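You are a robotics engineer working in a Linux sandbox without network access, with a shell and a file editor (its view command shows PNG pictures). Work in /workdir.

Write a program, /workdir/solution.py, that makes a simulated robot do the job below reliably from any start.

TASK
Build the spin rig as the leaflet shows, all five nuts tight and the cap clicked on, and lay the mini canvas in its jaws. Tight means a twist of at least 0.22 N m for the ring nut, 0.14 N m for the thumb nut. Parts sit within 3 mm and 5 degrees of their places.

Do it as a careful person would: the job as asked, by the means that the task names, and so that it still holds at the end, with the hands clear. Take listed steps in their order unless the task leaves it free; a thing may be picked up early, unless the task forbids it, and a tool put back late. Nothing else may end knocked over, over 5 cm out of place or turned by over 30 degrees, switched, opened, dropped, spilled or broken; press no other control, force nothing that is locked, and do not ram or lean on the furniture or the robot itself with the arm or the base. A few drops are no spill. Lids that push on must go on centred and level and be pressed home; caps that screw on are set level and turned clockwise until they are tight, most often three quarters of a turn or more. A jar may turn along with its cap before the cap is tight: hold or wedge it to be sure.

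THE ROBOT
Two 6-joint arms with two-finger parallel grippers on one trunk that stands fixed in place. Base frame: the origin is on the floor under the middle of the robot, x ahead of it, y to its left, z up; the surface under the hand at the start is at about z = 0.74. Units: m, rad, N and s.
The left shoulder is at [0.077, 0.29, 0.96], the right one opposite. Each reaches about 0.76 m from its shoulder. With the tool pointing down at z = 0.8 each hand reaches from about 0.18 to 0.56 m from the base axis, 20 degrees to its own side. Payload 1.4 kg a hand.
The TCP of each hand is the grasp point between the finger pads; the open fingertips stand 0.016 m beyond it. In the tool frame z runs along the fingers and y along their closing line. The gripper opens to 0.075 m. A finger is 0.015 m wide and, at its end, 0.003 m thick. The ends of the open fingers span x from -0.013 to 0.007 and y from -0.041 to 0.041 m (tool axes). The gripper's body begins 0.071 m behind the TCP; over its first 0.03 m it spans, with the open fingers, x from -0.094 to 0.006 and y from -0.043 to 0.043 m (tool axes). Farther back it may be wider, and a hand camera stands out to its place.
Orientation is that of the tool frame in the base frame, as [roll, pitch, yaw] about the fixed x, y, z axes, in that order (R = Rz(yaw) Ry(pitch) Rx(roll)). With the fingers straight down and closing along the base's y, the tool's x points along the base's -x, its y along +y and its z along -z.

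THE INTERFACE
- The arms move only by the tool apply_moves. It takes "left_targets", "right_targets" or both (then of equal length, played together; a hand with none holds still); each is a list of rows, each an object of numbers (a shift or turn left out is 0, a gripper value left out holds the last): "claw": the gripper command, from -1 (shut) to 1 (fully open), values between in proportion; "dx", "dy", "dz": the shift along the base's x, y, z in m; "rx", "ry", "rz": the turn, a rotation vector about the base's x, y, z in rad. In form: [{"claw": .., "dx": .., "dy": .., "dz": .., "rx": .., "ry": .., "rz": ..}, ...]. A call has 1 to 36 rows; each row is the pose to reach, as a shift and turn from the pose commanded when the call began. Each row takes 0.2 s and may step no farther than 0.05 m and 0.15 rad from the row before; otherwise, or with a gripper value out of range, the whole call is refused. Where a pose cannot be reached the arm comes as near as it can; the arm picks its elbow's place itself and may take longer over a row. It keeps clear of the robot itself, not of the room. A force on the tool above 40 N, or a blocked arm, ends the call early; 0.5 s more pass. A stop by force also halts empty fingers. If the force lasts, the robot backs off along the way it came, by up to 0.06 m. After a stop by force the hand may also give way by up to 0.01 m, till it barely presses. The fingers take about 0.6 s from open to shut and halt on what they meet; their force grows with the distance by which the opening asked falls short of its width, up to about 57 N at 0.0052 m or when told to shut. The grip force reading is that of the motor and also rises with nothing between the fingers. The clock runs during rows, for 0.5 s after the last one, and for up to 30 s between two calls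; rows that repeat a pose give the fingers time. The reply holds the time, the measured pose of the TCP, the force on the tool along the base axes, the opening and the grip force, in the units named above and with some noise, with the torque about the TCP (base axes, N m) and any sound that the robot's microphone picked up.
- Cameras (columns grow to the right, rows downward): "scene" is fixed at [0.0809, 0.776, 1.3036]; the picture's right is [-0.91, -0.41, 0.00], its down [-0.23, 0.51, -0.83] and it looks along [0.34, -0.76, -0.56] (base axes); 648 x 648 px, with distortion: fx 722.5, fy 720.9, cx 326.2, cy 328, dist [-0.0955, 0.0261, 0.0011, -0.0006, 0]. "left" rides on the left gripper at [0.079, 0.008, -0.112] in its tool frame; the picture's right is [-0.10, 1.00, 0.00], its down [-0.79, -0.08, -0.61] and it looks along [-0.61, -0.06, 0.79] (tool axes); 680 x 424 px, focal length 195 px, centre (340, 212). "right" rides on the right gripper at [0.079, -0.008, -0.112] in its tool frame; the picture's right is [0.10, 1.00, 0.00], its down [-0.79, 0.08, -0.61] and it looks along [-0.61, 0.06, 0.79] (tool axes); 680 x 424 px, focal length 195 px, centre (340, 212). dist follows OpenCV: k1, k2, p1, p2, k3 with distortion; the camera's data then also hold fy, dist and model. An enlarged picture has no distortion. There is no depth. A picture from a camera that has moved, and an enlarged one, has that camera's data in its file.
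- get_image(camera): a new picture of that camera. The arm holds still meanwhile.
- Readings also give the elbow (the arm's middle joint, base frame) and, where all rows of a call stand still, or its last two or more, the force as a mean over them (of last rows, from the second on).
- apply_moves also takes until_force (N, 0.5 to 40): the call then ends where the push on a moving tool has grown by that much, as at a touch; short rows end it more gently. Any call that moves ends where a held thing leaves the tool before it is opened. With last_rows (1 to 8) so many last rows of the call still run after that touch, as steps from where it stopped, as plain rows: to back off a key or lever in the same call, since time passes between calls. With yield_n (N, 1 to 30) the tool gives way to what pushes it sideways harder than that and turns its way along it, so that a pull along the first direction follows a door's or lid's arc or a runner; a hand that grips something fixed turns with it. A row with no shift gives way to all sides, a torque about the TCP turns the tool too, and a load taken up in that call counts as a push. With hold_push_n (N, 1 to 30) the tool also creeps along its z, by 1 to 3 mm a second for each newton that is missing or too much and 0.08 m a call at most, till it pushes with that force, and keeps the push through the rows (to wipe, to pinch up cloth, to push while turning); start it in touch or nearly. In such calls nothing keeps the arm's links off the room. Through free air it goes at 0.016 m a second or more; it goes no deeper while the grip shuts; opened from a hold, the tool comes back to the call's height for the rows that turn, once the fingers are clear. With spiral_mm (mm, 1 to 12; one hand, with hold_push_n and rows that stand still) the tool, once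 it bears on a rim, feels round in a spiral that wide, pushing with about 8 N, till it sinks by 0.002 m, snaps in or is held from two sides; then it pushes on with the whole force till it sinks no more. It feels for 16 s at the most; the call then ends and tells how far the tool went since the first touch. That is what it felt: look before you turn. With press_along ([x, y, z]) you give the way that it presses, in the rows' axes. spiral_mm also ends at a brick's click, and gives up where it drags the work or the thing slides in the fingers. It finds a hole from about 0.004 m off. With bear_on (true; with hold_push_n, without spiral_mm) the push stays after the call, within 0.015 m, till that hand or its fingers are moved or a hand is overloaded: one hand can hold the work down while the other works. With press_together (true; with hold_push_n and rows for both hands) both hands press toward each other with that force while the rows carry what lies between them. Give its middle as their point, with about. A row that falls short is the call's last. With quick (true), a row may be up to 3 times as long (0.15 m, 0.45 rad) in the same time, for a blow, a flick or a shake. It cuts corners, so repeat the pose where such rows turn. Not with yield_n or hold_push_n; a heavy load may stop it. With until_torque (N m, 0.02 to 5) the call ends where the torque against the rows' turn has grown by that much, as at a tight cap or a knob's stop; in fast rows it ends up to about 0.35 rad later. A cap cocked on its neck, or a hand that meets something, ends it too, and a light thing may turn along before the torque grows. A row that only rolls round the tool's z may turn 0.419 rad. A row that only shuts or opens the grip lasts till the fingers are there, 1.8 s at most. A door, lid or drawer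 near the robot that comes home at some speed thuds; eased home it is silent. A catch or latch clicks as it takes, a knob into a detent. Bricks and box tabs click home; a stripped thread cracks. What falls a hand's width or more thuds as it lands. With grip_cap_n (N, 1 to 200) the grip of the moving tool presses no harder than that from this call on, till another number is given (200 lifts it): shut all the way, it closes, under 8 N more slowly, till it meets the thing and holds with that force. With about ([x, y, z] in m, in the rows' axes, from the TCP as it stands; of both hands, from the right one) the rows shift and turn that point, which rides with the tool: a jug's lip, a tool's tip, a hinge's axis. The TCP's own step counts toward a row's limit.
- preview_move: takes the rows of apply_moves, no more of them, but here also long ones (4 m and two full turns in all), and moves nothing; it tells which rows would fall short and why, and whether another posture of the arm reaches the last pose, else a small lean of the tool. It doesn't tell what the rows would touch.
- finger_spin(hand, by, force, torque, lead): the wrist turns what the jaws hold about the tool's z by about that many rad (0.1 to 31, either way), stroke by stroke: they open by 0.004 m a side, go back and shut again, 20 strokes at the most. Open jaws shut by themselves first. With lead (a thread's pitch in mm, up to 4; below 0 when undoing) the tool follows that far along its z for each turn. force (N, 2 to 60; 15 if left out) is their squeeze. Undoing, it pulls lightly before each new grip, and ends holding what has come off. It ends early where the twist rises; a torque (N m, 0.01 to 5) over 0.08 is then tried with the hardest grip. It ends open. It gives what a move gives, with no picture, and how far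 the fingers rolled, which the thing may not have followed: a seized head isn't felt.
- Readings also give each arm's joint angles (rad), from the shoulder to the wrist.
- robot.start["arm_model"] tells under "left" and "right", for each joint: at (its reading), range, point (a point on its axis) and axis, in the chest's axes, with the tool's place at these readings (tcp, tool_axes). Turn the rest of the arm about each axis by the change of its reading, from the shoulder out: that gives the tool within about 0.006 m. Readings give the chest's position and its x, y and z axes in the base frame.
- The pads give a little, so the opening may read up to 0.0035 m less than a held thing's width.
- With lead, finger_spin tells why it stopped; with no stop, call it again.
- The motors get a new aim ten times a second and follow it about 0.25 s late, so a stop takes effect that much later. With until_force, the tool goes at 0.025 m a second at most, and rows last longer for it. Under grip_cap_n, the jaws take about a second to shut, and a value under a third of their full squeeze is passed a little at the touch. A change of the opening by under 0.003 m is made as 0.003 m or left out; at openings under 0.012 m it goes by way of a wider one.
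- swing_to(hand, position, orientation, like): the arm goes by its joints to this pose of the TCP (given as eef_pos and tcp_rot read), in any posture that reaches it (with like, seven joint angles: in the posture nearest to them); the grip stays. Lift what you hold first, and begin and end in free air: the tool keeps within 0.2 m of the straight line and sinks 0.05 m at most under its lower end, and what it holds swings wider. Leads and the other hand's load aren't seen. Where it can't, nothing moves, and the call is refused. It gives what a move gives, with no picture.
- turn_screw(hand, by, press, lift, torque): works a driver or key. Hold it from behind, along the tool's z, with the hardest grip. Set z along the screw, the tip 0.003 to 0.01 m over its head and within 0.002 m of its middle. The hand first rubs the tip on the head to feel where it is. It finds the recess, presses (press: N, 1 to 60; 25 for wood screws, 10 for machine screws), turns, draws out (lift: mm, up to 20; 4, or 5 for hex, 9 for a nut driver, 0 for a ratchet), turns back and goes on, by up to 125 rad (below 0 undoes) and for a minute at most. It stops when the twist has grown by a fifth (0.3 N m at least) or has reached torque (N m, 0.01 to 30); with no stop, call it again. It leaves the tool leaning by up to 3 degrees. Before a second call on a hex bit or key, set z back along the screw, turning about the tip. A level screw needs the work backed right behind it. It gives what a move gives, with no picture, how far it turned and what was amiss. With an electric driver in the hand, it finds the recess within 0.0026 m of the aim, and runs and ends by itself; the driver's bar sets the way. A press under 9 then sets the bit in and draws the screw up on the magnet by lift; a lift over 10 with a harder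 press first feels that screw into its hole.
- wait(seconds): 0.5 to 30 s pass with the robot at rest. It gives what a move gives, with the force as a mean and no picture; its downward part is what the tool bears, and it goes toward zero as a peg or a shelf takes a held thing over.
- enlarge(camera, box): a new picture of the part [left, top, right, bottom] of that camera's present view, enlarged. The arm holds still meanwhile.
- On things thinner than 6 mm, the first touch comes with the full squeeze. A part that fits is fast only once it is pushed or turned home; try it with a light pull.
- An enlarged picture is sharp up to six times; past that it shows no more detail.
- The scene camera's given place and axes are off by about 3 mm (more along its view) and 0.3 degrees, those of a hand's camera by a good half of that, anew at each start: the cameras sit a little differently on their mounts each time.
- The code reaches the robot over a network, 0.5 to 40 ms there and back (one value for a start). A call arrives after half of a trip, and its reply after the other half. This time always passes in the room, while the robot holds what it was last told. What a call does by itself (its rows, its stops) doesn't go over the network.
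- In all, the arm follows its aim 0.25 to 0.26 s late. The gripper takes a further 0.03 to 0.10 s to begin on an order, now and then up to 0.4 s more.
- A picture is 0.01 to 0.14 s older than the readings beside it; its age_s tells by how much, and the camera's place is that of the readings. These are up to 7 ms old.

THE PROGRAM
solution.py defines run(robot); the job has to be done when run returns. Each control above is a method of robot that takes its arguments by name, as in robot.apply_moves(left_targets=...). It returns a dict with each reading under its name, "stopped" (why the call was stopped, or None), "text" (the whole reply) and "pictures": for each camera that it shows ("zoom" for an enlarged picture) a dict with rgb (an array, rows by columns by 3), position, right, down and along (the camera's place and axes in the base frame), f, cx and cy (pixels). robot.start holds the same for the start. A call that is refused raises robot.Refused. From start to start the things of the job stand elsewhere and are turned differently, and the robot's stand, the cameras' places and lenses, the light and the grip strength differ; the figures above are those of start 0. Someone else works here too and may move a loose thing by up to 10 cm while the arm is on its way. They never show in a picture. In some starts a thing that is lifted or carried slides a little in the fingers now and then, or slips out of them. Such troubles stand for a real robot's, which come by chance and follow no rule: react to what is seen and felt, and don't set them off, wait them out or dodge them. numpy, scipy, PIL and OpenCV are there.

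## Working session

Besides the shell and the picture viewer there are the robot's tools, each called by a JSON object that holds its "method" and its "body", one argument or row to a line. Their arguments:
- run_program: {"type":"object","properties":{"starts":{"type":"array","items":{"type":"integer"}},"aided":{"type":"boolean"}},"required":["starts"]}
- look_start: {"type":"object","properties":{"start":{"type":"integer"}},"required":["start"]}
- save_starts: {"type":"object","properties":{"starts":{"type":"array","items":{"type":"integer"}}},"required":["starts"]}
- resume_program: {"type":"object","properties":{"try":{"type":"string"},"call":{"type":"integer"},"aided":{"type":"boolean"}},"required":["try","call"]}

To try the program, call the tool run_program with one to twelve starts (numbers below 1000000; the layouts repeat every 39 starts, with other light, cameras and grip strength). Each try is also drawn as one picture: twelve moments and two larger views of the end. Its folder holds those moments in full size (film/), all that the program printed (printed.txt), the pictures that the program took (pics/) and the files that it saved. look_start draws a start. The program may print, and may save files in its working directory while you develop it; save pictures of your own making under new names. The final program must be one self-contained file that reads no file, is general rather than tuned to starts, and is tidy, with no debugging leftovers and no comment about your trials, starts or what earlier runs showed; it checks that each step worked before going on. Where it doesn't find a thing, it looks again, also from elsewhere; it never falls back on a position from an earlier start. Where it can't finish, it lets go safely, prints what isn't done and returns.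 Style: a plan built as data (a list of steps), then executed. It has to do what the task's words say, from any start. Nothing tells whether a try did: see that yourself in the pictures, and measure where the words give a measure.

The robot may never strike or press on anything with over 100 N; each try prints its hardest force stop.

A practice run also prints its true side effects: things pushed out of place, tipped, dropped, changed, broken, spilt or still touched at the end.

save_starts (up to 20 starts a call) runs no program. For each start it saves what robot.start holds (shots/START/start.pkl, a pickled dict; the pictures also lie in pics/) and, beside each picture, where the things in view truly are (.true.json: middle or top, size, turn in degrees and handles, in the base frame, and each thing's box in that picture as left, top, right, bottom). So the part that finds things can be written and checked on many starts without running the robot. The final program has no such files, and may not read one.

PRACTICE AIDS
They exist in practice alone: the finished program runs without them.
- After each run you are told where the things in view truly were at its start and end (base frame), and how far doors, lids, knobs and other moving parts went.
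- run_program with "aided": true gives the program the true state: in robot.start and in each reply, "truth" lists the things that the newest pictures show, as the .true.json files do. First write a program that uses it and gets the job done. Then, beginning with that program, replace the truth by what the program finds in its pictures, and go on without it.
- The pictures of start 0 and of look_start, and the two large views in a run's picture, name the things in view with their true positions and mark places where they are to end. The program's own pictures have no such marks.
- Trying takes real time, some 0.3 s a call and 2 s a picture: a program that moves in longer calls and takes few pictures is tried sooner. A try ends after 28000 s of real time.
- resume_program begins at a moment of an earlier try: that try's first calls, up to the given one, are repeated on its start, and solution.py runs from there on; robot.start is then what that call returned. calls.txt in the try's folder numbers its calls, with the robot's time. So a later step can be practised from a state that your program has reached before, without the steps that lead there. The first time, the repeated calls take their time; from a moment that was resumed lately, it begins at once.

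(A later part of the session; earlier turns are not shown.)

```bash
cd /workdir && cat src/d_robot.py src/e_belief.py src/f_arm.py
```

```text
# ---------------------------------------------------------------- the robot's build

SHOULDERS = {'left': np.array([0.06, 0.3, 0.96]), 'right': np.array([0.06, -0.3, 0.96])}
SHOULDER_OUT, UPPER_ARM, FOREARM, WRIST, ELBOW_BEND = 0.02, 0.264, 0.25224, 0.074, 0.24013
TOOL_POINT = np.array([0.044, 0.0, 0.1663])
JOINT_LOW = np.array([-2.4, -1.536, 0.42, -1.536, -1.536, -2.059])
JOINT_HIGH = np.array([2.4, 2.059, 3.054, 1.536, 1.536, 2.059])
JOINT_AXES = (2, 1, 1, 1, 0, 2)
LINK_LOADS = ((1, 12.0, UPPER_ARM / 2), (2, 10.0, FOREARM / 2), (3, 6.0, 0.04), (5, 10.0, 0.06))
FULL_OPENING = 0.075
FINGER_END = 0.016


def link_frames(side, joints):
    """The frames of the six links and of the tool, for one posture or many."""
    joints = np.asarray(joints, float)
    angles = joints + (0, 0, -ELBOW_BEND, ELBOW_BEND, 0, 0)
    places = (SHOULDERS[side], (SHOULDER_OUT, 0, 0), (0, 0, UPPER_ARM), (0, 0, FOREARM), (0, 0, WRIST), (0, 0, 0))
    frame, frames = np.eye(4), []
    for i, (axis, place) in enumerate(zip(JOINT_AXES, places)):
        step = np.tile(pose(place), joints.shape[:-1] + (1, 1))
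        a, b = (axis + 1) % 3, (axis + 2) % 3
        step[..., a, a] = step[..., b, b] = np.cos(angles[..., i])
        step[..., b, a] = np.sin(angles[..., i])
        step[..., a, b] = -step[..., b, a]
        frame = frame @ step
        frames.append(frame)
    return np.stack(frames + [frame @ pose(TOOL_POINT)], axis=-3)


def tool_frame(side, joints):
    return link_frames(side, joints)[..., 6, :, :]


def solve_joints(side, tool):
    """The joint angles for one tool pose or many; the elbow's is out of range where the arm is too short."""
    wrist = tool[..., :3, 3] - tool[..., :3, :3] @ TOOL_POINT - SHOULDERS[side]
    swing = np.arctan2(wrist[..., 1], wrist[..., 0])
    cos, sin = np.cos(swing)[..., None], np.sin(swing)[..., None]
    outward, sideways = cos * tool[..., 0, :3] + sin * tool[..., 1, :3], cos * tool[..., 1, :3] - sin * tool[..., 0, :3]
    pitch = np.arctan2(outward[..., 2], tool[..., 2, 2]) % (2 * np.pi)
    out = np.hypot(wrist[..., 0], wrist[..., 1]) - SHOULDER_OUT - WRIST * np.sin(pitch)
    up = wrist[..., 2] - WRIST * np.cos(pitch)
    bend = np.arccos(np.clip((out ** 2 + up ** 2 - UPPER_ARM ** 2 - FOREARM ** 2) / (2 * UPPER_ARM * FOREARM), -1, 1))
    shoulder = np.arctan2(out, up) - np.arctan2(FOREARM * np.sin(bend), UPPER_ARM + FOREARM * np.cos(bend))
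    return np.stack([swing, shoulder, bend + ELBOW_BEND, pitch - shoulder - bend - ELBOW_BEND,
                     -np.arcsin(np.clip(sideways[..., 2], -1, 1)), np.arctan2(sideways[..., 0], sideways[..., 1])], axis=-1)


def gravity_torques(frames):
    """Roughly what each joint bears, in N m."""
    torques = np.zeros(frames.shape[:-3] + (6,))
    for link, weight, along in LINK_LOADS:
        middle = frames[..., link, :3, 3] + along * frames[..., link, :3, 2]
        for joint in range(1, link + 1):
            moment = np.cross(middle - frames[..., joint, :3, 3], -weight * UP)
            torques[..., joint] += np.sum(moment * frames[..., joint, :3, JOINT_AXES[joint]], axis=-1)
    return torques


def hand_pose(position, heading, tilt=0.0):
    """The tool with its camera looking toward heading, and its fingers leaning that way by tilt from straight down."""
    return pose(position, turn((0, 0, heading)) @ turn((0, np.pi - tilt, 0)))


def finger_shape(sign):
    """One finger in tool axes, its pad at y = 0."""
    levels = ((16, -5, 5.5, 3), (-11, -25, 6.5, 8.5), (-55, -60, 7.5, 27))
    shape = Shape()
    for pair in zip(levels, levels[1:]):
        shape.hull([(x, sign * y, z) for z, x0, x1, thick in pair for x in (x0, x1) for y in (0, thick)])
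    for a, b in (((-4.8, 0, 16), (-34.8, 0, -24)), ((5.5, 0, 15.6), (-4.8, 0, 16)),
                 ((5.5, 2.8, 15.9), (5.5, 7.9, -10.8)), ((5.5, 7.9, -10.8), (5.5, 13.3, -21.5))):
        shape.line(np.multiply(a, (1, sign, 1)), np.multiply(b, (1, sign, 1)))
    return shape


FINGERS = {sign: finger_shape(sign) for sign in (-1, 1)}
FINGER_ROOTS = {sign: Shape().block(-95, 8, 0, sign * 28, -71, -55) for sign in (-1, 1)}
PALM = Shape().block(-92, 2, -50, 50, -95, -58).drum(31, -200, -95, -44).block(-100, -70, -16, 16, -132, -95)
CAMERA_STALK = Shape().block(-15, 70, -14, 14, -133, -113).block(68, 106, -22, 22, -142, -103)
ARM_LINKS = {1: Shape().block(-38, 38, -42, 42, 20, 300),
             2: Shape().hull([(x, y, z) for z, x0 in ((-40, -95), (285, -38)) for x in (x0, 38) for y in (-42, 42)]),
             3: Shape().block(-82, 36, -36, 36, -35, 108)}
PLATFORM = Shape().block(-75, 167, -437, 437, 788, 855).drum(45, 855, 1500)
PEDESTALS = Shape().drum(68, 855, 1060, 60, 300).drum(68, 855, 1060, 60, -300)
# ---------------------------------------------------------------- what is known of where things are

def moved_about(slopes, origin, point):
    """Slopes of a rigid motion about origin, restated about point."""
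    return np.vstack([slopes[:3] + np.cross(slopes[3:].T, point - origin).T, slopes[3:]])


class Belief:
    """The joint uncertainty of all that is estimated: the errors of both arms and the poses of all bodies."""

    def __init__(self):
        self.cov = np.zeros((0, 0))
        self.members = []

    def enrol(self, member, sigma):
        member.slot = np.arange(len(self.cov), len(self.cov) + len(sigma))
        self.cov = block_diag(self.cov, np.diag(np.square(sigma)))
        self.members.append(member)

    def fade(self, slot, keep, sigma):
        """Keeps this share of what is known of some numbers and adds fresh doubt."""
        self.cov[slot] *= keep
        self.cov[:, slot] *= keep
        self.cov[slot, slot] += np.square(sigma)

    def slopes(self, camera, body):
        """How the body's pose before the camera depends on all estimated numbers."""
        point, back = body.frame()[:3, 3], camera.frame()[:3, :3].T
        slopes = body.slopes(point) - camera.slopes(point)
        return np.vstack([back @ slopes[:3], back @ slopes[3:]])

    def absorb(self, slopes, cov, information, pull):
        """Takes in a measurement of quantities with these slopes and this expected scatter."""
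        gain = np.linalg.solve((np.eye(len(cov)) + information @ cov).T, slopes @ self.cov).T
        change = gain @ pull
        self.cov -= gain @ information @ slopes @ self.cov
        self.cov = (self.cov + self.cov.T) / 2
        for member in self.members:
            member.correct(change[member.slot])


class Body:
    """Something with an uncertain pose on its parent: another body, an arm, or None for the room."""

    def __init__(self, belief, shape, parent, local, sigma):
        self.belief, self.shape, self.parent, self.local = belief, shape, parent, local
        belief.enrol(self, sigma)

    def frame(self):
        return self.local if self.parent is None else self.parent.frame() @ self.local

    def put(self, parent, frame, sigma):
        """Starts afresh from this pose in the room, riding on parent."""
        self.parent, self.local = parent, frame if parent is None else inverse(parent.frame()) @ frame
        self.belief.fade(self.slot, 0, sigma)

    def doubt(self, sigma):
        self.belief.fade(self.slot, 1, sigma)

    def slopes(self, point):
        if self.parent is None:
            slopes, axes = np.zeros((6, len(self.belief.cov))), np.eye(3)
        else:
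            slopes, axes = self.parent.slopes(point), self.parent.frame()[:3, :3]
        slopes[:, self.slot] += moved_about(block_diag(axes, axes), self.frame()[:3, 3], point)
        return slopes

    def correct(self, change):
        self.local = nudged(self.local, change)
# ---------------------------------------------------------------- one arm

OFFSET, SAG, PLAY, WOBBLE = (slice(6 * i, 6 * i + 6) for i in range(4))
FOOT_SHIFT, TOOL_SHIFT = slice(24, 27), slice(27, 30)
WOBBLE_SIGMA = np.array([1.5, 2.0, 2.0, 3.0, 3.0, 3.0]) * 1e-3
ARM_SIGMA = np.r_[0.015, 0.02, 0.025, 0.05, 0.05, 0.06, 0, 0.002, 0.004, 0.015, 0.015, 0, [0.0012] * 6,
                  WOBBLE_SIGMA, [2 * MM] * 3, [2 * MM] * 3]
HALF_PLAY = 0.002
FRICTION_LAG = np.array([[6, 19, 15, 12, 8.5, 11.5], [-6, -25, -15, -12, -8.5, -11.5]]) * 1e-3
STILL = 0.0012
ROW_SHIFT, ROW_TURN, MOST_ROWS = 0.047, 0.14, 36
ROW_KEYS = ('dx', 'dy', 'dz', 'rx', 'ry', 'rz')


class Arm:
    """Moves one arm, knows how its links stand against the readings, and makes up for friction and play."""

    def __init__(self, robot, side, belief):
        self.robot, self.side, self.belief = robot, side, belief
        self.errors = np.zeros(len(ARM_SIGMA))
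        self.errors[PLAY] = HALF_PLAY * np.array([1, 0.3, 0.3, 1, 1, 1])
        self.lag = FRICTION_LAG.copy()
        self.last_way = np.zeros(6)
        self.motors = self.motors_in(robot.start)
        self.command, self.held, self.claw, self.grip_width = None, None, 1.0, 0.0
        belief.enrol(self, ARM_SIGMA)
        self.fingers = {sign: Body(belief, FINGERS[sign], self, np.eye(4), np.zeros(6)) for sign in FINGERS}
        self.read(robot.start)
        picture = robot.start['pictures'][side]
        axes = Rotation.from_matrix(np.column_stack([picture['right'], picture['down'], picture['along']]))
        mount = inverse(tool_frame(side, self.motors)) @ pose(picture['position'], axes.as_matrix())
        self.camera = Body(belief, None, self, mount, doubts(2, 2, 0.2, 0.2))
        self.lens = View.of(picture)

    def motors_in(self, reply):
        rotation = Rotation.from_euler('xyz', reply[self.side + '_tcp_rot']).as_matrix()
        return solve_joints(self.side, pose(reply[self.side + '_eef_pos'], rotation))

    def read(self, reply):
        motors = self.motors_in(reply)
        travel = motors - self.motors
        self.take_stance(motors, np.clip(self.last_way + travel * (np.abs(travel) > 0.0006) / HALF_PLAY, -1, 1),
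                         reply[self.side + '_opening'])
        self.force, self.torque = np.array(reply[self.side + '_ft_force']), np.array(reply[self.side + '_torque'])

    def stance(self):
        return self.motors, self.last_way, self.opening

    def take_stance(self, motors, last_way, opening):
        """Notes where the motors stand; the farther they have gone, the less is known of the links' wobble."""
        keep = np.exp(-np.abs(motors - self.motors).max() / 0.8)
        self.errors[WOBBLE] *= keep
        self.belief.fade(self.slot[WOBBLE], keep, np.sqrt((1 - keep ** 2) * WOBBLE_SIGMA ** 2 + 0.0005 ** 2))
        self.motors, self.last_way, self.opening, self.known = motors, last_way, opening, None
        for sign, finger in self.fingers.items():
            finger.local = pose((0, sign * opening / 2, 0))

    def in_range(self, joints, margin=0.04):
        return np.clip(joints, JOINT_LOW + self.errors[OFFSET] + margin, JOINT_HIGH + self.errors[OFFSET] - margin)

    def twist(self, joints):
        """How far the links stand from the motors' angles, play aside."""
        return self.errors[OFFSET] + self.errors[WOBBLE] + self.errors[SAG] * gravity_torques(link_frames(self.side, joints))

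    def joints(self):
        if self.known is None:
            joints = self.motors + self.twist(self.motors) - self.errors[PLAY] * self.last_way
            self.known = joints, self.tool_at(joints)
        return self.known[0].copy()

    def frame(self):
        self.joints()
        return self.known[1]

    def tool_at(self, joints):
        return pose(self.errors[FOOT_SHIFT]) @ tool_frame(self.side, joints) @ pose(self.errors[TOOL_SHIFT])

    def joints_for(self, tool):
        return solve_joints(self.side, pose(-self.errors[FOOT_SHIFT]) @ tool @ pose(-self.errors[TOOL_SHIFT]))

    def leeway(self, joints):
        """How far the nearest motor is from the end of its range."""
        motors = joints - self.errors[OFFSET]
        return np.minimum(motors - JOINT_LOW, JOINT_HIGH - motors).min(axis=-1)

    def slopes(self, point):
        frames = link_frames(self.side, self.joints())
        axes = np.array([frames[i, :3, axis] for i, axis in enumerate(JOINT_AXES)])
        by_joint = np.vstack([np.cross(axes, point - frames[:6, :3, 3]).T, axes.T])
        slopes = np.zeros((6, len(self.belief.cov)))
        slopes[:, self.slot] = np.hstack([by_joint, by_joint * gravity_torques(frames), -by_joint * self.last_way, by_joint,
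                                          np.eye(6, 3), np.vstack([frames[6, :3, :3], np.zeros((3, 3))])])
        return slopes

    def correct(self, change):
        self.errors, self.known = self.errors + change, None

    def call(self, name, **arguments):
        """Any control of the robot that leaves this arm's commanded pose unknown."""
        self.command = None
        reply = getattr(self.robot, name)(**arguments)
        self.read(reply)
        return reply

    def anchor(self):
        """Makes the pose in which the arm stands its commanded pose."""
        aim = tool_frame(self.side, np.clip(self.motors + self.lag.mean(axis=0), JOINT_LOW + 0.004, JOINT_HIGH - 0.004))
        self.call('swing_to', hand=self.side, position=aim[:3, 3].tolist(),
                  orientation=Rotation.from_matrix(aim[:3, :3]).as_euler('xyz').tolist())
        self.command = aim

    def send(self, aims, **options):
        """Commands these tool poses, one a row. Tells whether all rows ran."""
        aims = list(aims)
        while aims:
            steps = [gap(aim, self.command) for aim in aims[:MOST_ROWS]]
            steps = list(itertools.takewhile(lambda step: length(step[3:]) < 2.9, steps))
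            rows = [dict(zip(ROW_KEYS, step.tolist()), claw=self.claw) for step in steps]
            reply = self.call('apply_moves', **{self.side + '_targets': rows}, **options)
            if reply['stopped'] or 'out of reach' in reply['text']:
                return False
            self.command, aims = aims[len(rows) - 1], aims[len(rows):]
        return True

    def follow(self, path, rest=2, free=True, **options):
        """Takes the links through these joint angles, one a row. Tells whether all rows ran."""
        if self.command is None:
            self.anchor()
        at, way, aims = self.joints(), np.zeros(6), [solve_joints(self.side, self.command)]
        before, ways = self.motors, []
        for joints in path:
            moving = np.abs(joints - at) > STILL
            way = np.where(moving, np.sign(joints - at), way)
            at = np.where(moving | (way * (joints - at) > 0), joints, at)
            motors = at - self.twist(at) + self.errors[PLAY] * np.where(way == 0, self.last_way, way)
            aim = np.clip(motors + self.lag.mean(axis=0) + way * (self.lag[0] - self.lag[1]) / 2,
                          JOINT_LOW + 0.004, JOINT_HIGH - 0.004)
            aims += list(self.rows_between(aims[-1], aim))
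            ways.append(way)
        done = self.send(tool_frame(self.side, np.array(aims[1:] + aims[-1:] * rest)), **options)
        if done and len(path) > 3:
            self.last_way = np.where(np.abs(path[-1] - path[-4]) > 0.02, way, self.last_way)
            self.known = None
        if done and free and rest:
            sure = way * (self.motors - before) > 0.004
            for row, sign in enumerate((1, -1)):
                seen = np.clip(aims[-1] - self.motors, FRICTION_LAG[row] - 0.016, FRICTION_LAG[row] + 0.016)
                self.lag[row] += 0.25 * (sure & (way == sign)) * (seen - self.lag[row])
        return done

    def rows_between(self, start, end):
        """Joint angles from start to end in as few rows as the robot takes."""
        for count in itertools.count(1):
            joints = np.linspace(start, end, count + 1)
            tools = tool_frame(self.side, joints)
            steps = [gap(b, a) for a, b in zip(tools, tools[1:])]
            if all(length(step[:3]) < ROW_SHIFT and length(step[3:]) < ROW_TURN for step in steps):
                return joints[1:]

    def open_to(self, opening):
        self.claw = float(np.clip(2 * opening / FULL_OPENING - 1, -1, 1))
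        self.work_fingers()

    def shut(self, force):
        self.claw = -1.0
        self.work_fingers(grip_cap_n=force)
        self.grip_width = self.opening

    def work_fingers(self, **options):
        if self.command is None:
            self.anchor()
        self.send([self.command], **options)

    def picture(self, box=None):
        reply = self.robot.get_image(camera=self.side) if box is None else self.robot.enlarge(camera=self.side, box=box)
        return View.of(next(iter(reply['pictures'].values())))
```

```bash
cd /workdir && cat src/g_parts.py src/h_world.py src/i_find.py
```

```text
# ---------------------------------------------------------------- the kit

def ring_shape(outer, inner, height):
    return Shape().drum(outer, 0, height).circle(inner, height).circle(inner, 0)


def hub_shape():
    shape = Shape().drum(29, 0, 8).drum(10.6, 8, 38, rims='foot').drum(9, 38, 39.5, rims='top', sides=False).circle(7.2, 39.5)
    for x in (-23, 23):
        shape.drum(2.5, 8, 14, x, rims='foot')
    return shape


def bar_shape(notch_on_top):
    shape = Shape().box(-128, -15.4, -15, 15, 0, 10).box(15.4, 128, -15, 15, 0, 10)
    shape.box(-15.4, 15.4, -15, 15, *((0, 5) if notch_on_top else (5, 10))).circle(11.2, 5 if notch_on_top else 10)
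    for sign in (-1, 1):
        shape.drum(3, 10, 26, sign * 113, rims='foot').circle(2, 27, sign * 113)
        shape.drum(2.5, 10, 14, sign * 92, rims='foot').circle(1.4, 15, sign * 92)
        if notch_on_top:
            shape.circle(3.1, 10, sign * 23)
    return shape


def jaw_shape():
    shape = Shape().box(-31.5, -10, -11, 11, 0, 28).box(-10, 31.5, -11, 11, 0, 5.5)
    return shape.prism([(-17, 28), (-10, 28), (-10, 40), (-13.5, 40), (-17, 36)], -11, 11).circle(2.9, 5.5, -0.7).circle(3.55, 5.5, 20.2)


RIBS = np.array([-79.5, -26.5, 26.5, 79.5])


def board_shape():
    shape = Shape().box(-107.5, 107.5, -29, 29, 0, 4)
    for x in RIBS:
        shape.box(x - 3, x + 3, -23, 23, 4, 12)
    return shape


def stand_shape():
    shape = Shape().prism([(0, 0), (3, 0), (153, 259), (150, 260)], -210, 210)
    return shape.hull([(x, y, z) for x, z in ((3, 0), (170, 0), (150, 255)) for y in (-205, 205)])


def lying(shape, roll=0.0, pitch=0.0, above=0.0):
    """The pose of a shape that is turned by these degrees and rests so many mm above the table, its middle over the origin."""
    rotation = turn((0, pitch * DEG, 0)) @ turn((roll * DEG, 0, 0))
    middle = rotation @ (0, 0, shape.ball[0][2])
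    return pose((-middle[0], -middle[1], above * MM - (shape.skin(0.004) @ rotation[2]).min()), rotation)


class Kind:
    """A sort of thing. period is the turn after which it looks the same, 0 if it is round; usual and fallen tell how it may lie."""

    def __init__(self, name, count, shape, colour, period=0.0, usual=((0, 0, 0),), fallen=()):
        self.name, self.count, self.shape, self.colour, self.period = name, count, shape, colour, period
        self.usual, self.fallen = ([lying(shape, *way) for way in ways] for ways in (usual, fallen))

    def on_rib(self, frame):
        return len(self.usual) > 1 and abs(carry(frame, self.shape.ball[0])[2] - TABLE_Z - 0.014) < 0.006

    def doubts_at(self, frame, sideways):
        """How well the pose of a thing is known that was found lying so."""
        if self.on_rib(frame):
            return doubts(sideways, 1.5, 6, 20)
        if abs(frame[2, 2]) < 0.99:
            return doubts(sideways, 0.5, 2, 10)
        return doubts(sideways, 0.15, 0.1, 3 if self.shape.ball[1] > 0.07 else 7)


ON_RIB = ((0, 0, 12), (0, 25, 4))
FLAT, ON_EDGE, UPSIDE_DOWN = (0, 0, 0), (90, 0, 0), (180, 0, 0)
BASE = Kind('base', 1, Shape().drum(80, 0, 10).drum(18, 10, 29).circle(17, 30).drum(4, 30, 86)
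            .drum(2.8, 86, 91, rims='top').circle(1.9, 92), 'dark')
WASHER = Kind('bearing washer', 2, ring_shape(16, 4.4, 5), 'grey', usual=ON_RIB, fallen=[FLAT])
CAGE = Kind('ball cage', 1, ring_shape(16, 4.4, 6), 'yellow', usual=ON_RIB, fallen=[FLAT])
BUSH = Kind('bush', 1, ring_shape(7, 4.15, 38), 'bronze', fallen=[ON_EDGE])
SLEEVE = Kind('splash sleeve', 1, ring_shape(23, 18.5, 34), 'grey', fallen=[ON_EDGE])
HUB = Kind('hub', 1, hub_shape(), 'dark', np.pi, fallen=[(121.5, 0, 0)])
LOWER_BAR = Kind('lower bar', 1, bar_shape(True), 'blue', np.pi, fallen=[ON_EDGE])
UPPER_BAR = Kind('upper bar', 1, bar_shape(False), 'yellow', np.pi, fallen=[ON_EDGE])
WIDE_WASHER = Kind('wide washer', 1, ring_shape(20, 11, 4), 'grey', usual=ON_RIB, fallen=[FLAT])
RING_NUT = Kind('ring nut', 1, ring_shape(18, 10.8, 12), 'red', fallen=[ON_EDGE])
CAP = Kind('cap', 1, Shape().drum(9, 0, 10), 'dark', fallen=[ON_EDGE])
JAW = Kind('jaw', 4, jaw_shape(), 'grey', 2 * np.pi, fallen=[ON_EDGE, (-90, 0, 0), (0, -90, 0)])
THUMB_NUT = Kind('thumb nut', 4, ring_shape(9.3, 3.25, 12), 'yellow', fallen=[ON_EDGE])
CANVAS = Kind('canvas', 1, Shape().box(-75, 75, -75, 75, 0, 16), 'white', np.pi / 2, usual=[(0, 0, 47)], fallen=[FLAT])
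BOARD = Kind('washer board', 1, board_shape(), 'any', np.pi)
STAND = Kind('leaflet stand', 1, stand_shape(), 'grey', 2 * np.pi)
RISER = Kind('riser', 1, Shape().drum(45, 0, 47), 'any')
KIT = (CANVAS, BASE, LOWER_BAR, UPPER_BAR, HUB, JAW, SLEEVE, RING_NUT, WIDE_WASHER, CAGE, WASHER, BUSH, THUMB_NUT, CAP)
FURNITURE = (STAND, BOARD, RISER)
# ---------------------------------------------------------------- the scene as it is known

ROUNDS = ((1, 4), (1, 3), (0, 3), (0, 2), (0, 2))
SEEN = 0.5
Sighting = namedtuple('Sighting', 'terms slopes cov fit support count')


def shape_doubt(term):
    """How far a fit may be off because edges are blurred and the shape is not quite true, mostly along the line of sight."""
    along = np.r_[term.frame[:3, 3], 0, 0, 0] * (0.001 + 0.04 * MM / term.shape.ball[1])
    return np.diag(doubts(0.06, 0.06, 0.1, 0.1) ** 2) + np.outer(along, along)


class Thing(Body):
    def __init__(self, belief, kind):
        super().__init__(belief, kind.shape, None, np.eye(4), np.zeros(6))
        self.kind, self.known, self.fitted = kind, False, False

    def found(self, frame):
        """Takes it to lie about there, on the table or on what it came on."""
        self.put(None, frame, self.kind.doubts_at(frame, 5))
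        self.known = True

    def lose(self):
        """Keeps where it was last seen as the place to search from."""
        self.put(None, self.frame(), np.zeros(6))
        self.known = self.fitted = False

    def rides_on(self, carrier):
        return self.parent is carrier or (isinstance(self.parent, Thing) and self.parent.rides_on(carrier))

    def middle(self):
        return carry(self.frame(), self.shape.ball[0])


class World:
    """Both arms and all things, and the means to check them against pictures."""

    def __init__(self, robot):
        self.robot, self.belief, self.rng = robot, Belief(), np.random.default_rng(0)
        self.arms = [Arm(robot, side, self.belief) for side in SHOULDERS]
        self.things = [Thing(self.belief, kind) for kind in KIT + FURNITURE for _ in range(kind.count)]

    def all(self, kind):
        return [thing for thing in self.things if thing.kind is kind]

    def one(self, kind):
        return self.all(kind)[0]

    def other(self, arm):
        return self.arms[1 - self.arms.index(arm)]

    def robot_solids(self, arm):
        """The shapes of an arm but for its camera, with their poses."""
        frames, tool = link_frames(arm.side, arm.joints()), arm.frame()
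        solids = [(shape, frames[link]) for link, shape in ARM_LINKS.items()] + [(PALM, tool)]
        return solids + [(shapes[sign], finger.frame()) for sign, finger in arm.fingers.items()
                         for shapes in (FINGERS, FINGER_ROOTS)]

    def blockers(self, arm, but=()):
        """All that may hide something from this arm's camera, but for the bodies named."""
        other, back = self.other(arm), inverse(arm.camera.frame())
        own = [body.shape for body in but if body.parent is arm]
        solids = [(shape, frame, 1.0 * MM) for shape, frame in self.robot_solids(arm)[2:] if shape not in own]
        solids += [(shape, frame, 6 * MM) for shape, frame in self.robot_solids(other) + [(CAMERA_STALK, other.frame()), (PLATFORM, np.eye(4))]]
        solids += [(thing.shape, thing.frame(), -0.2 * MM if thing.kind in (BOARD, RISER, BASE) else 0.3 * MM)
                   for thing in self.things if thing.known and thing not in but]
        return [(shape, back @ frame, margin) for shape, frame, margin in solids]

    def sight(self, arm, views, bodies, rounds=ROUNDS, draws=700):
        """Fits bodies to pictures that this arm has just taken, without yet believing the outcome."""
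        back, blockers = inverse(arm.camera.frame()), self.blockers(arm, bodies)
        terms, slopes, owners = [], [], []
        for body in bodies:
            frame = back @ body.frame()
            near = [item for item in blockers if may_cover(body.shape, frame, *item[:2])]
            terms += [Term(view, body.shape, frame, near) for view in views]
            slopes += [self.belief.slopes(arm.camera, body)] * len(views)
            owners += [body] * len(views)
        slopes = np.vstack(slopes)
        cov = slopes @ self.belief.cov @ slopes.T + block_diag(*[
            np.tile(shape_doubt(term), (len(views), len(views))) for term in terms[::len(views)]])
        fit = fit_edges(terms, cov, rounds, search_all(terms, cov, len(views), self.rng, draws) if draws else None)
        counts = fit.counts.reshape(len(bodies), -1).sum(axis=1)
        support = (fit.support * fit.counts).reshape(len(bodies), -1).sum(axis=1) / np.maximum(counts, 1)
        return Sighting(terms, slopes, cov, fit, dict(zip(bodies, support)), dict(zip(bodies, counts)))

    def believe(self, sighting, least=SEEN):
        """Takes in the fits of those bodies that were well seen, and tells which these are."""
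        seen = [body for body, support in sighting.support.items() if support > least and sighting.count[body] >= 12]
        sound = np.repeat([body in seen for body in sighting.support], len(sighting.terms) // len(sighting.support))
        self.belief.absorb(sighting.slopes, sighting.cov, block_diag(*sighting.fit.information * sound[:, None, None]),
                           (sighting.fit.pull * sound[:, None]).ravel())
        return seen
# ---------------------------------------------------------------- finding things anywhere on the table

WHOLE_TABLE = ((0.08, -0.66), (0.98, 0.72))
Guess = namedtuple('Guess', 'merit kind frame')


class Shot:
    """A picture with the pose of its camera and what stood in its way."""

    def __init__(self, world, arm, view):
        self.arm, self.stance, self.view, self.camera = arm, arm.stance(), view, arm.camera.frame()
        self.blockers = world.blockers(arm, [world.one(BOARD)])

    @cached_property
    def open_sight(self):
        """For each pixel, whether it can show the table."""
        rows, columns = np.mgrid[2:self.view.height:4, 2:self.view.width:4]
        rays = self.view.rays(np.c_[columns.ravel(), rows.ravel()])
        depth = (self.camera[2, 3] - TABLE_Z) / np.maximum(-rays @ self.camera[2, :3], 0.1)
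        free = unhidden(rays * 0.9 * depth[:, None], [item for item in self.blockers if item[0].ball[1] > 0.02])
        free = cv2.erode(free.reshape(rows.shape).astype(np.uint8), np.ones((3, 3), np.uint8), borderValue=0)
        return cv2.resize(free.astype(np.float32), (self.view.width, self.view.height))


class Sweep:
    """Lays pictures onto level planes over the table and slides the outlines of shapes across the edges there."""

    def __init__(self, shots, cell, area=WHOLE_TABLE):
        self.shots, self.cell, self.corner = shots, cell, np.array(area[0])
        self.grid = np.stack(np.meshgrid(*[np.arange(a, b, cell) for a, b in zip(*area)], indexing='ij'), axis=-1)
        self.planes, self.responses = {}, {}

    def plane(self, height):
        """The edges at a height above the table, as the cosine and sine of twice their direction."""
        if height not in self.planes:
            total, weights = np.zeros(self.grid.shape, np.float32), np.full(self.grid.shape[:2], 0.1, np.float32)
            points = np.dstack([self.grid, np.full(self.grid.shape[:2], TABLE_Z + height)]).astype(np.float32)
            for shot in self.shots:
                back, rise = inverse(shot.camera).astype(np.float32), shot.camera[2, 3] - TABLE_Z - height
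                seen = points @ back[:3, :3].T + back[:3, 3]
                view = shot.view.level(int(np.log2(max(self.cell * shot.view.focal / max(rise, 0.05), 1))))
                grain = seen[..., 2] / shot.view.focal * np.sqrt(np.sqrt(np.einsum('ijk,ijk->ij', seen, seen)) / max(rise, 0.01))
                weight = sample(shot.open_sight, shot.view.project(seen)) * (seen[..., 2] > 0.03) / (1 + (grain / self.cell) ** 4)
                flat = sample(view.tone, view.project(seen))
                along_x, along_y = cv2.Sobel(flat, -1, 0, 1, scale=1 / 8), cv2.Sobel(flat, -1, 1, 0, scale=1 / 8)
                xx, yy, xy = (np.einsum('ijk,ijk->ij', a, b) for a, b in ((along_x, along_x), (along_y, along_y), (along_x, along_y)))
                share = weight / (xx + yy + 7.0 ** 2)
                total += np.dstack([(xx - yy) * share, 2 * xy * share])
                weights += weight
            self.planes[height] = total / weights[..., None]
        return self.planes[height]

    def response(self, shape, frame):
        """How well the level edges of a shape, standing so over the origin, are met at each place."""
        eye = carry(inverse(frame), (0, 0, 0.6))
        points, ways = shape.edges(eye, self.cell)
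        keep = ~shape.hides(eye, points, -0.15 * MM) & (np.abs(ways @ frame[2, :3]) < 0.6)
        points, ways = carry(frame, points[keep]), ways[keep] @ frame[:3, :3].T
        double = 2 * np.arctan2(ways[:, 0], -ways[:, 1])
        heights = np.round(points[:, 2] / (2 * self.cell)) * 2 * self.cell
        half = int(np.abs(points[:, :2]).max() / self.cell) + 1
        cells = np.round(points[:, :2] / self.cell).astype(int) + half
        total = np.zeros(self.grid.shape[:2], np.float32)
        for height in np.unique(heights):
            for channel, part in enumerate((np.cos(double), np.sin(double))):
                kernel = np.zeros((2 * half + 1,) * 2, np.float32)
                np.add.at(kernel, tuple(cells[heights == height].T), part[heights == height] / len(points))
                total += cv2.filter2D(self.plane(round(height, 4))[..., channel], -1, kernel, borderType=cv2.BORDER_CONSTANT)
        return total

    def vacant(self, things):
        """Which cells are under none of these things."""
        points = np.dstack([self.grid, np.full(self.grid.shape[:2], TABLE_Z)]).reshape(-1, 3)
        free = np.ones(len(points), bool)
        for thing in things:
            if thing.kind is not BOARD and not thing.fitted:
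                near = np.linalg.norm(points - thing.middle(), axis=1) < thing.shape.ball[1] + 0.06
                level = points[near] + (thing.frame()[2, 3] + 0.003 - TABLE_Z) * UP
                free[near] &= thing.shape.distance(carry(inverse(thing.frame()), level)) > 0.004
        return free.reshape(self.grid.shape[:2])

    def best_responses(self, kind, rest):
        """For each cell the best response of a thing that lies in this way, and the turn that gives it."""
        key = kind, rest.tobytes()
        if key not in self.responses:
            span = kind.period if abs(rest[2, 2]) > 0.99 else 2 * np.pi
            yaws = np.linspace(0, span, max(int(span * kind.shape.ball[1] / (3.5 * self.cell)), 1), endpoint=False)
            best, best_yaw = np.full(self.grid.shape[:2], -1, np.float32), np.zeros(self.grid.shape[:2], np.float32)
            for yaw in yaws[np.cos(yaws) > 0.8] if kind is STAND else yaws:
                response = self.response(kind.shape, upright(0, 0, 0, yaw) @ rest)
                best_yaw[response > best] = yaw
                best = np.maximum(best, response)
            self.responses[key] = best, best_yaw
        return self.responses[key]

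    def guesses(self, kind, rest, count, vacant):
        """The likeliest places of a thing that lies on the table in this way."""
        best, best_yaw = self.best_responses(kind, rest)
        if kind is STAND:
            vacant = vacant & (self.grid[..., 0] > 0.45) & (np.abs(self.grid[..., 1]) < 0.33)
        found, best = [], best * vacant
        for _ in range(count):
            cell = np.unravel_index(best.argmax(), best.shape)
            found.append(Guess(best[cell], kind, upright(*self.grid[cell], TABLE_Z, best_yaw[cell]) @ rest))
            best[np.sum((self.grid - self.grid[cell]) ** 2, axis=2) < min(0.8 * kind.shape.ball[1], 0.04) ** 2] = -1
        return [guess for guess in found if guess.merit > 0.06]


def tint(shots, shape, frame):
    """The colour of a thing against the table round it: its red, its blue and its brightness, as logarithms."""
    skin = shape.skin(max(shape.ball[1] / 12, 1.5 * MM))
    around = np.linspace(0, 2 * np.pi, 24)
    around = carry(frame, shape.ball[0]) * (1, 1, 0) + np.c_[np.cos(around), np.sin(around), 0 * around] * (shape.ball[1] + 0.015) + TABLE_Z * UP
    tints = []
    for shot in shots:
        back = inverse(shot.camera)
        colours = []
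        for seen, own in ((carry(back @ frame, skin), -0.3 * MM), (carry(back, around), 0)):
            seen = seen[shot.view.holds(shot.view.project(seen)) & (seen[:, 2] > 0.03)]
            seen = seen[unhidden(seen, [(shape, back @ frame, own)] + shot.blockers)]
            if len(seen) > 5:
                logs = np.log(sample(shot.view.rgb, shot.view.project(seen)[None])[0] + 10.0)
                colours.append(np.median(np.c_[logs[:, 0] - logs[:, 1], logs[:, 2] - logs[:, 1], logs[:, 1]], axis=0))
        if len(colours) == 2:
            tints.append(colours[0] - colours[1])
    return np.median(tints, axis=0) if tints else np.zeros(3)


def polish(shots, guess, sigma, rng):
    """Fits a guess to the pictures that show it best: its pose, the share of its edges that are met, and those pictures."""
    shape, sights = guess.kind.shape, []
    for shot in shots:
        frame = inverse(shot.camera) @ guess.frame
        if frame[2, 3] > 0.05 and (shape.ball[1] > 0.1 or shot.view.holds(shot.view.project(frame[:3, 3]))):
            term = Term(shot.view, shape, frame, [item for item in shot.blockers if may_cover(shape, frame, *item[:2])])
            sights.append((len(visible_edges(term)[0]), term, shot))
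    sights = [sight for sight in sorted(sights, key=lambda sight: -sight[0])[:3] if sight[0] >= 14]
    if not sights:
        return guess.frame, 0.0, []
    _, terms, shots = zip(*sights)
    slopes = np.vstack([block_diag(shot.camera[:3, :3].T, shot.camera[:3, :3].T) for shot in shots])
    cov = slopes * sigma ** 2 @ slopes.T + np.diag(np.tile(doubts(0.9, 0.9, 0.15, 0.15) ** 2, len(terms)))
    start = None
    if shape.ball[1] > 0.07 or sigma[3] > 5 * DEG:
        start = cov[:, :6] @ np.linalg.solve(cov[:6, :6], search_edges(terms[0], cov[:6, :6], rng, 400))
    fit = fit_edges(terms, cov, ((0, 4), (0, 3), (0, 2), (0, 2)), start)
    change = sigma ** 2 * (slopes.T @ np.linalg.solve(cov, fit.steps.ravel()))
    return nudged(guess.frame, change), fit.support @ fit.counts / max(fit.counts.sum(), 1), shots


def colour_misfit(colour, tints):
    """How badly the tints of a thing go with the colour that it should have."""
    red, blue, bright = tints
    excess = {'any': [0], 'grey': [0.08 - blue, red - 0.05], 'white': [0.03 - blue, -0.5 * bright],
              'dark': [0.5 * (bright + 0.35), -blue, red - 0.15], 'blue': [0.25 - blue], 'red': [0.3 - red, -0.3 - blue],
              'yellow': [blue + 0.1, red - 0.35, 0.3 * (-0.7 - bright)], 'bronze': [0.08 - red, blue + 0.03, red - 0.5]}[colour]
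    return 1.5 * np.sum(np.maximum(excess, 0))


def overlap(a, frame_a, b, frame_b):
    """Whether two shapes cannot both be there."""
    if length(carry(frame_a, a.ball[0]) - carry(frame_b, b.ball[0])) > a.ball[1] + b.ball[1]:
        return False
    if a.ball[1] > b.ball[1]:
        return overlap(b, frame_b, a, frame_a)
    points = carry(frame_a, a.skin(0.004))
    shadow = points * (1, 1, 0) + (TABLE_Z + 0.003) * UP
    return any(np.mean(b.distance(carry(inverse(frame_b), spots)) < 0.001) > 0.25 for spots in (points, shadow))


def candidates(sweep, kind, rests, vacant, rng):
    """Guesses of where things of a kind lie, each fitted to the pictures and rated anew."""
    for rest in rests:
        for guess in sweep.guesses(kind, rest, kind.count + 4, vacant):
            starts, sigma = [guess.frame], kind.doubts_at(guess.frame, 5)
            if kind is STAND:
                starts, sigma = [guess.frame @ pose((0, y, 0)) for y in (-0.1, 0, 0.1)], np.array([0.012, 0.04, 0, 0, 0, 0.05])
            for start in starts:
                frame, support, shots = polish(sweep.shots, guess._replace(frame=start), sigma, rng)
                yield Guess(support + 0.4 * guess.merit - colour_misfit(kind.colour, tint(shots, kind.shape, frame)), kind, frame)


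def census(world, shots, wanted, area=WHOLE_TABLE, fallen=False, least=0.75):
    """Looks in the shots for the wanted things, the large ones first, and takes the likeliest places for theirs."""
    for cell, large in ((0.006, True), (0.002, False)):
        sweep, progress = Sweep(shots, cell, area), True
        while progress:
            missing = [thing for thing in wanted if not thing.known and (thing.shape.ball[1] > 0.07) == large]
            vacant, guesses, progress = sweep.vacant([thing for thing in world.things if thing.known]), [], False
            for kind in dict.fromkeys(thing.kind for thing in missing):
                guesses += candidates(sweep, kind, kind.usual + kind.fallen * fallen, vacant, world.rng)
            for merit, kind, frame in sorted(guesses, key=lambda guess: -guess.merit):
                thing = next((thing for thing in missing if thing.kind is kind and not thing.known), None)
                if thing and merit > least and not any(overlap(kind.shape, frame, other.shape, other.frame())
                                                       for other in world.things if other.known and other.kind is not BOARD):
                    thing.found(frame)
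                    progress = True


def find_supports(world, shots):
    """Finds the board by the washers that lie on it, and takes the riser to be under the canvas."""
    board, riser, canvas = world.one(BOARD), world.one(RISER), world.one(CANVAS)
    if canvas.known and not riser.known:
        riser.found(upright(*canvas.frame()[:2, 3]))
    places = np.array([thing.middle()[:2] for thing in world.things if thing.known and thing.kind.on_rib(thing.frame())])
    if not board.known and len(places):
        sweep = Sweep(shots, 0.003, (places.min(axis=0) - 0.2, places.max(axis=0) + 0.2))
        near = np.linalg.norm(sweep.grid - np.median(places, axis=0), axis=2) < 0.09

        def rating(guess):
            on_board = carry(inverse(guess.frame), np.c_[places, np.zeros(len(places))])
            return guess.merit + 0.2 * np.sum((np.abs(on_board[:, :1] - RIBS * MM).min(axis=1) < 0.014) & (np.abs(on_board[:, 1]) < 0.025))
        board.found(max(candidates(sweep, BOARD, BOARD.usual, near, world.rng), key=rating).frame)
```

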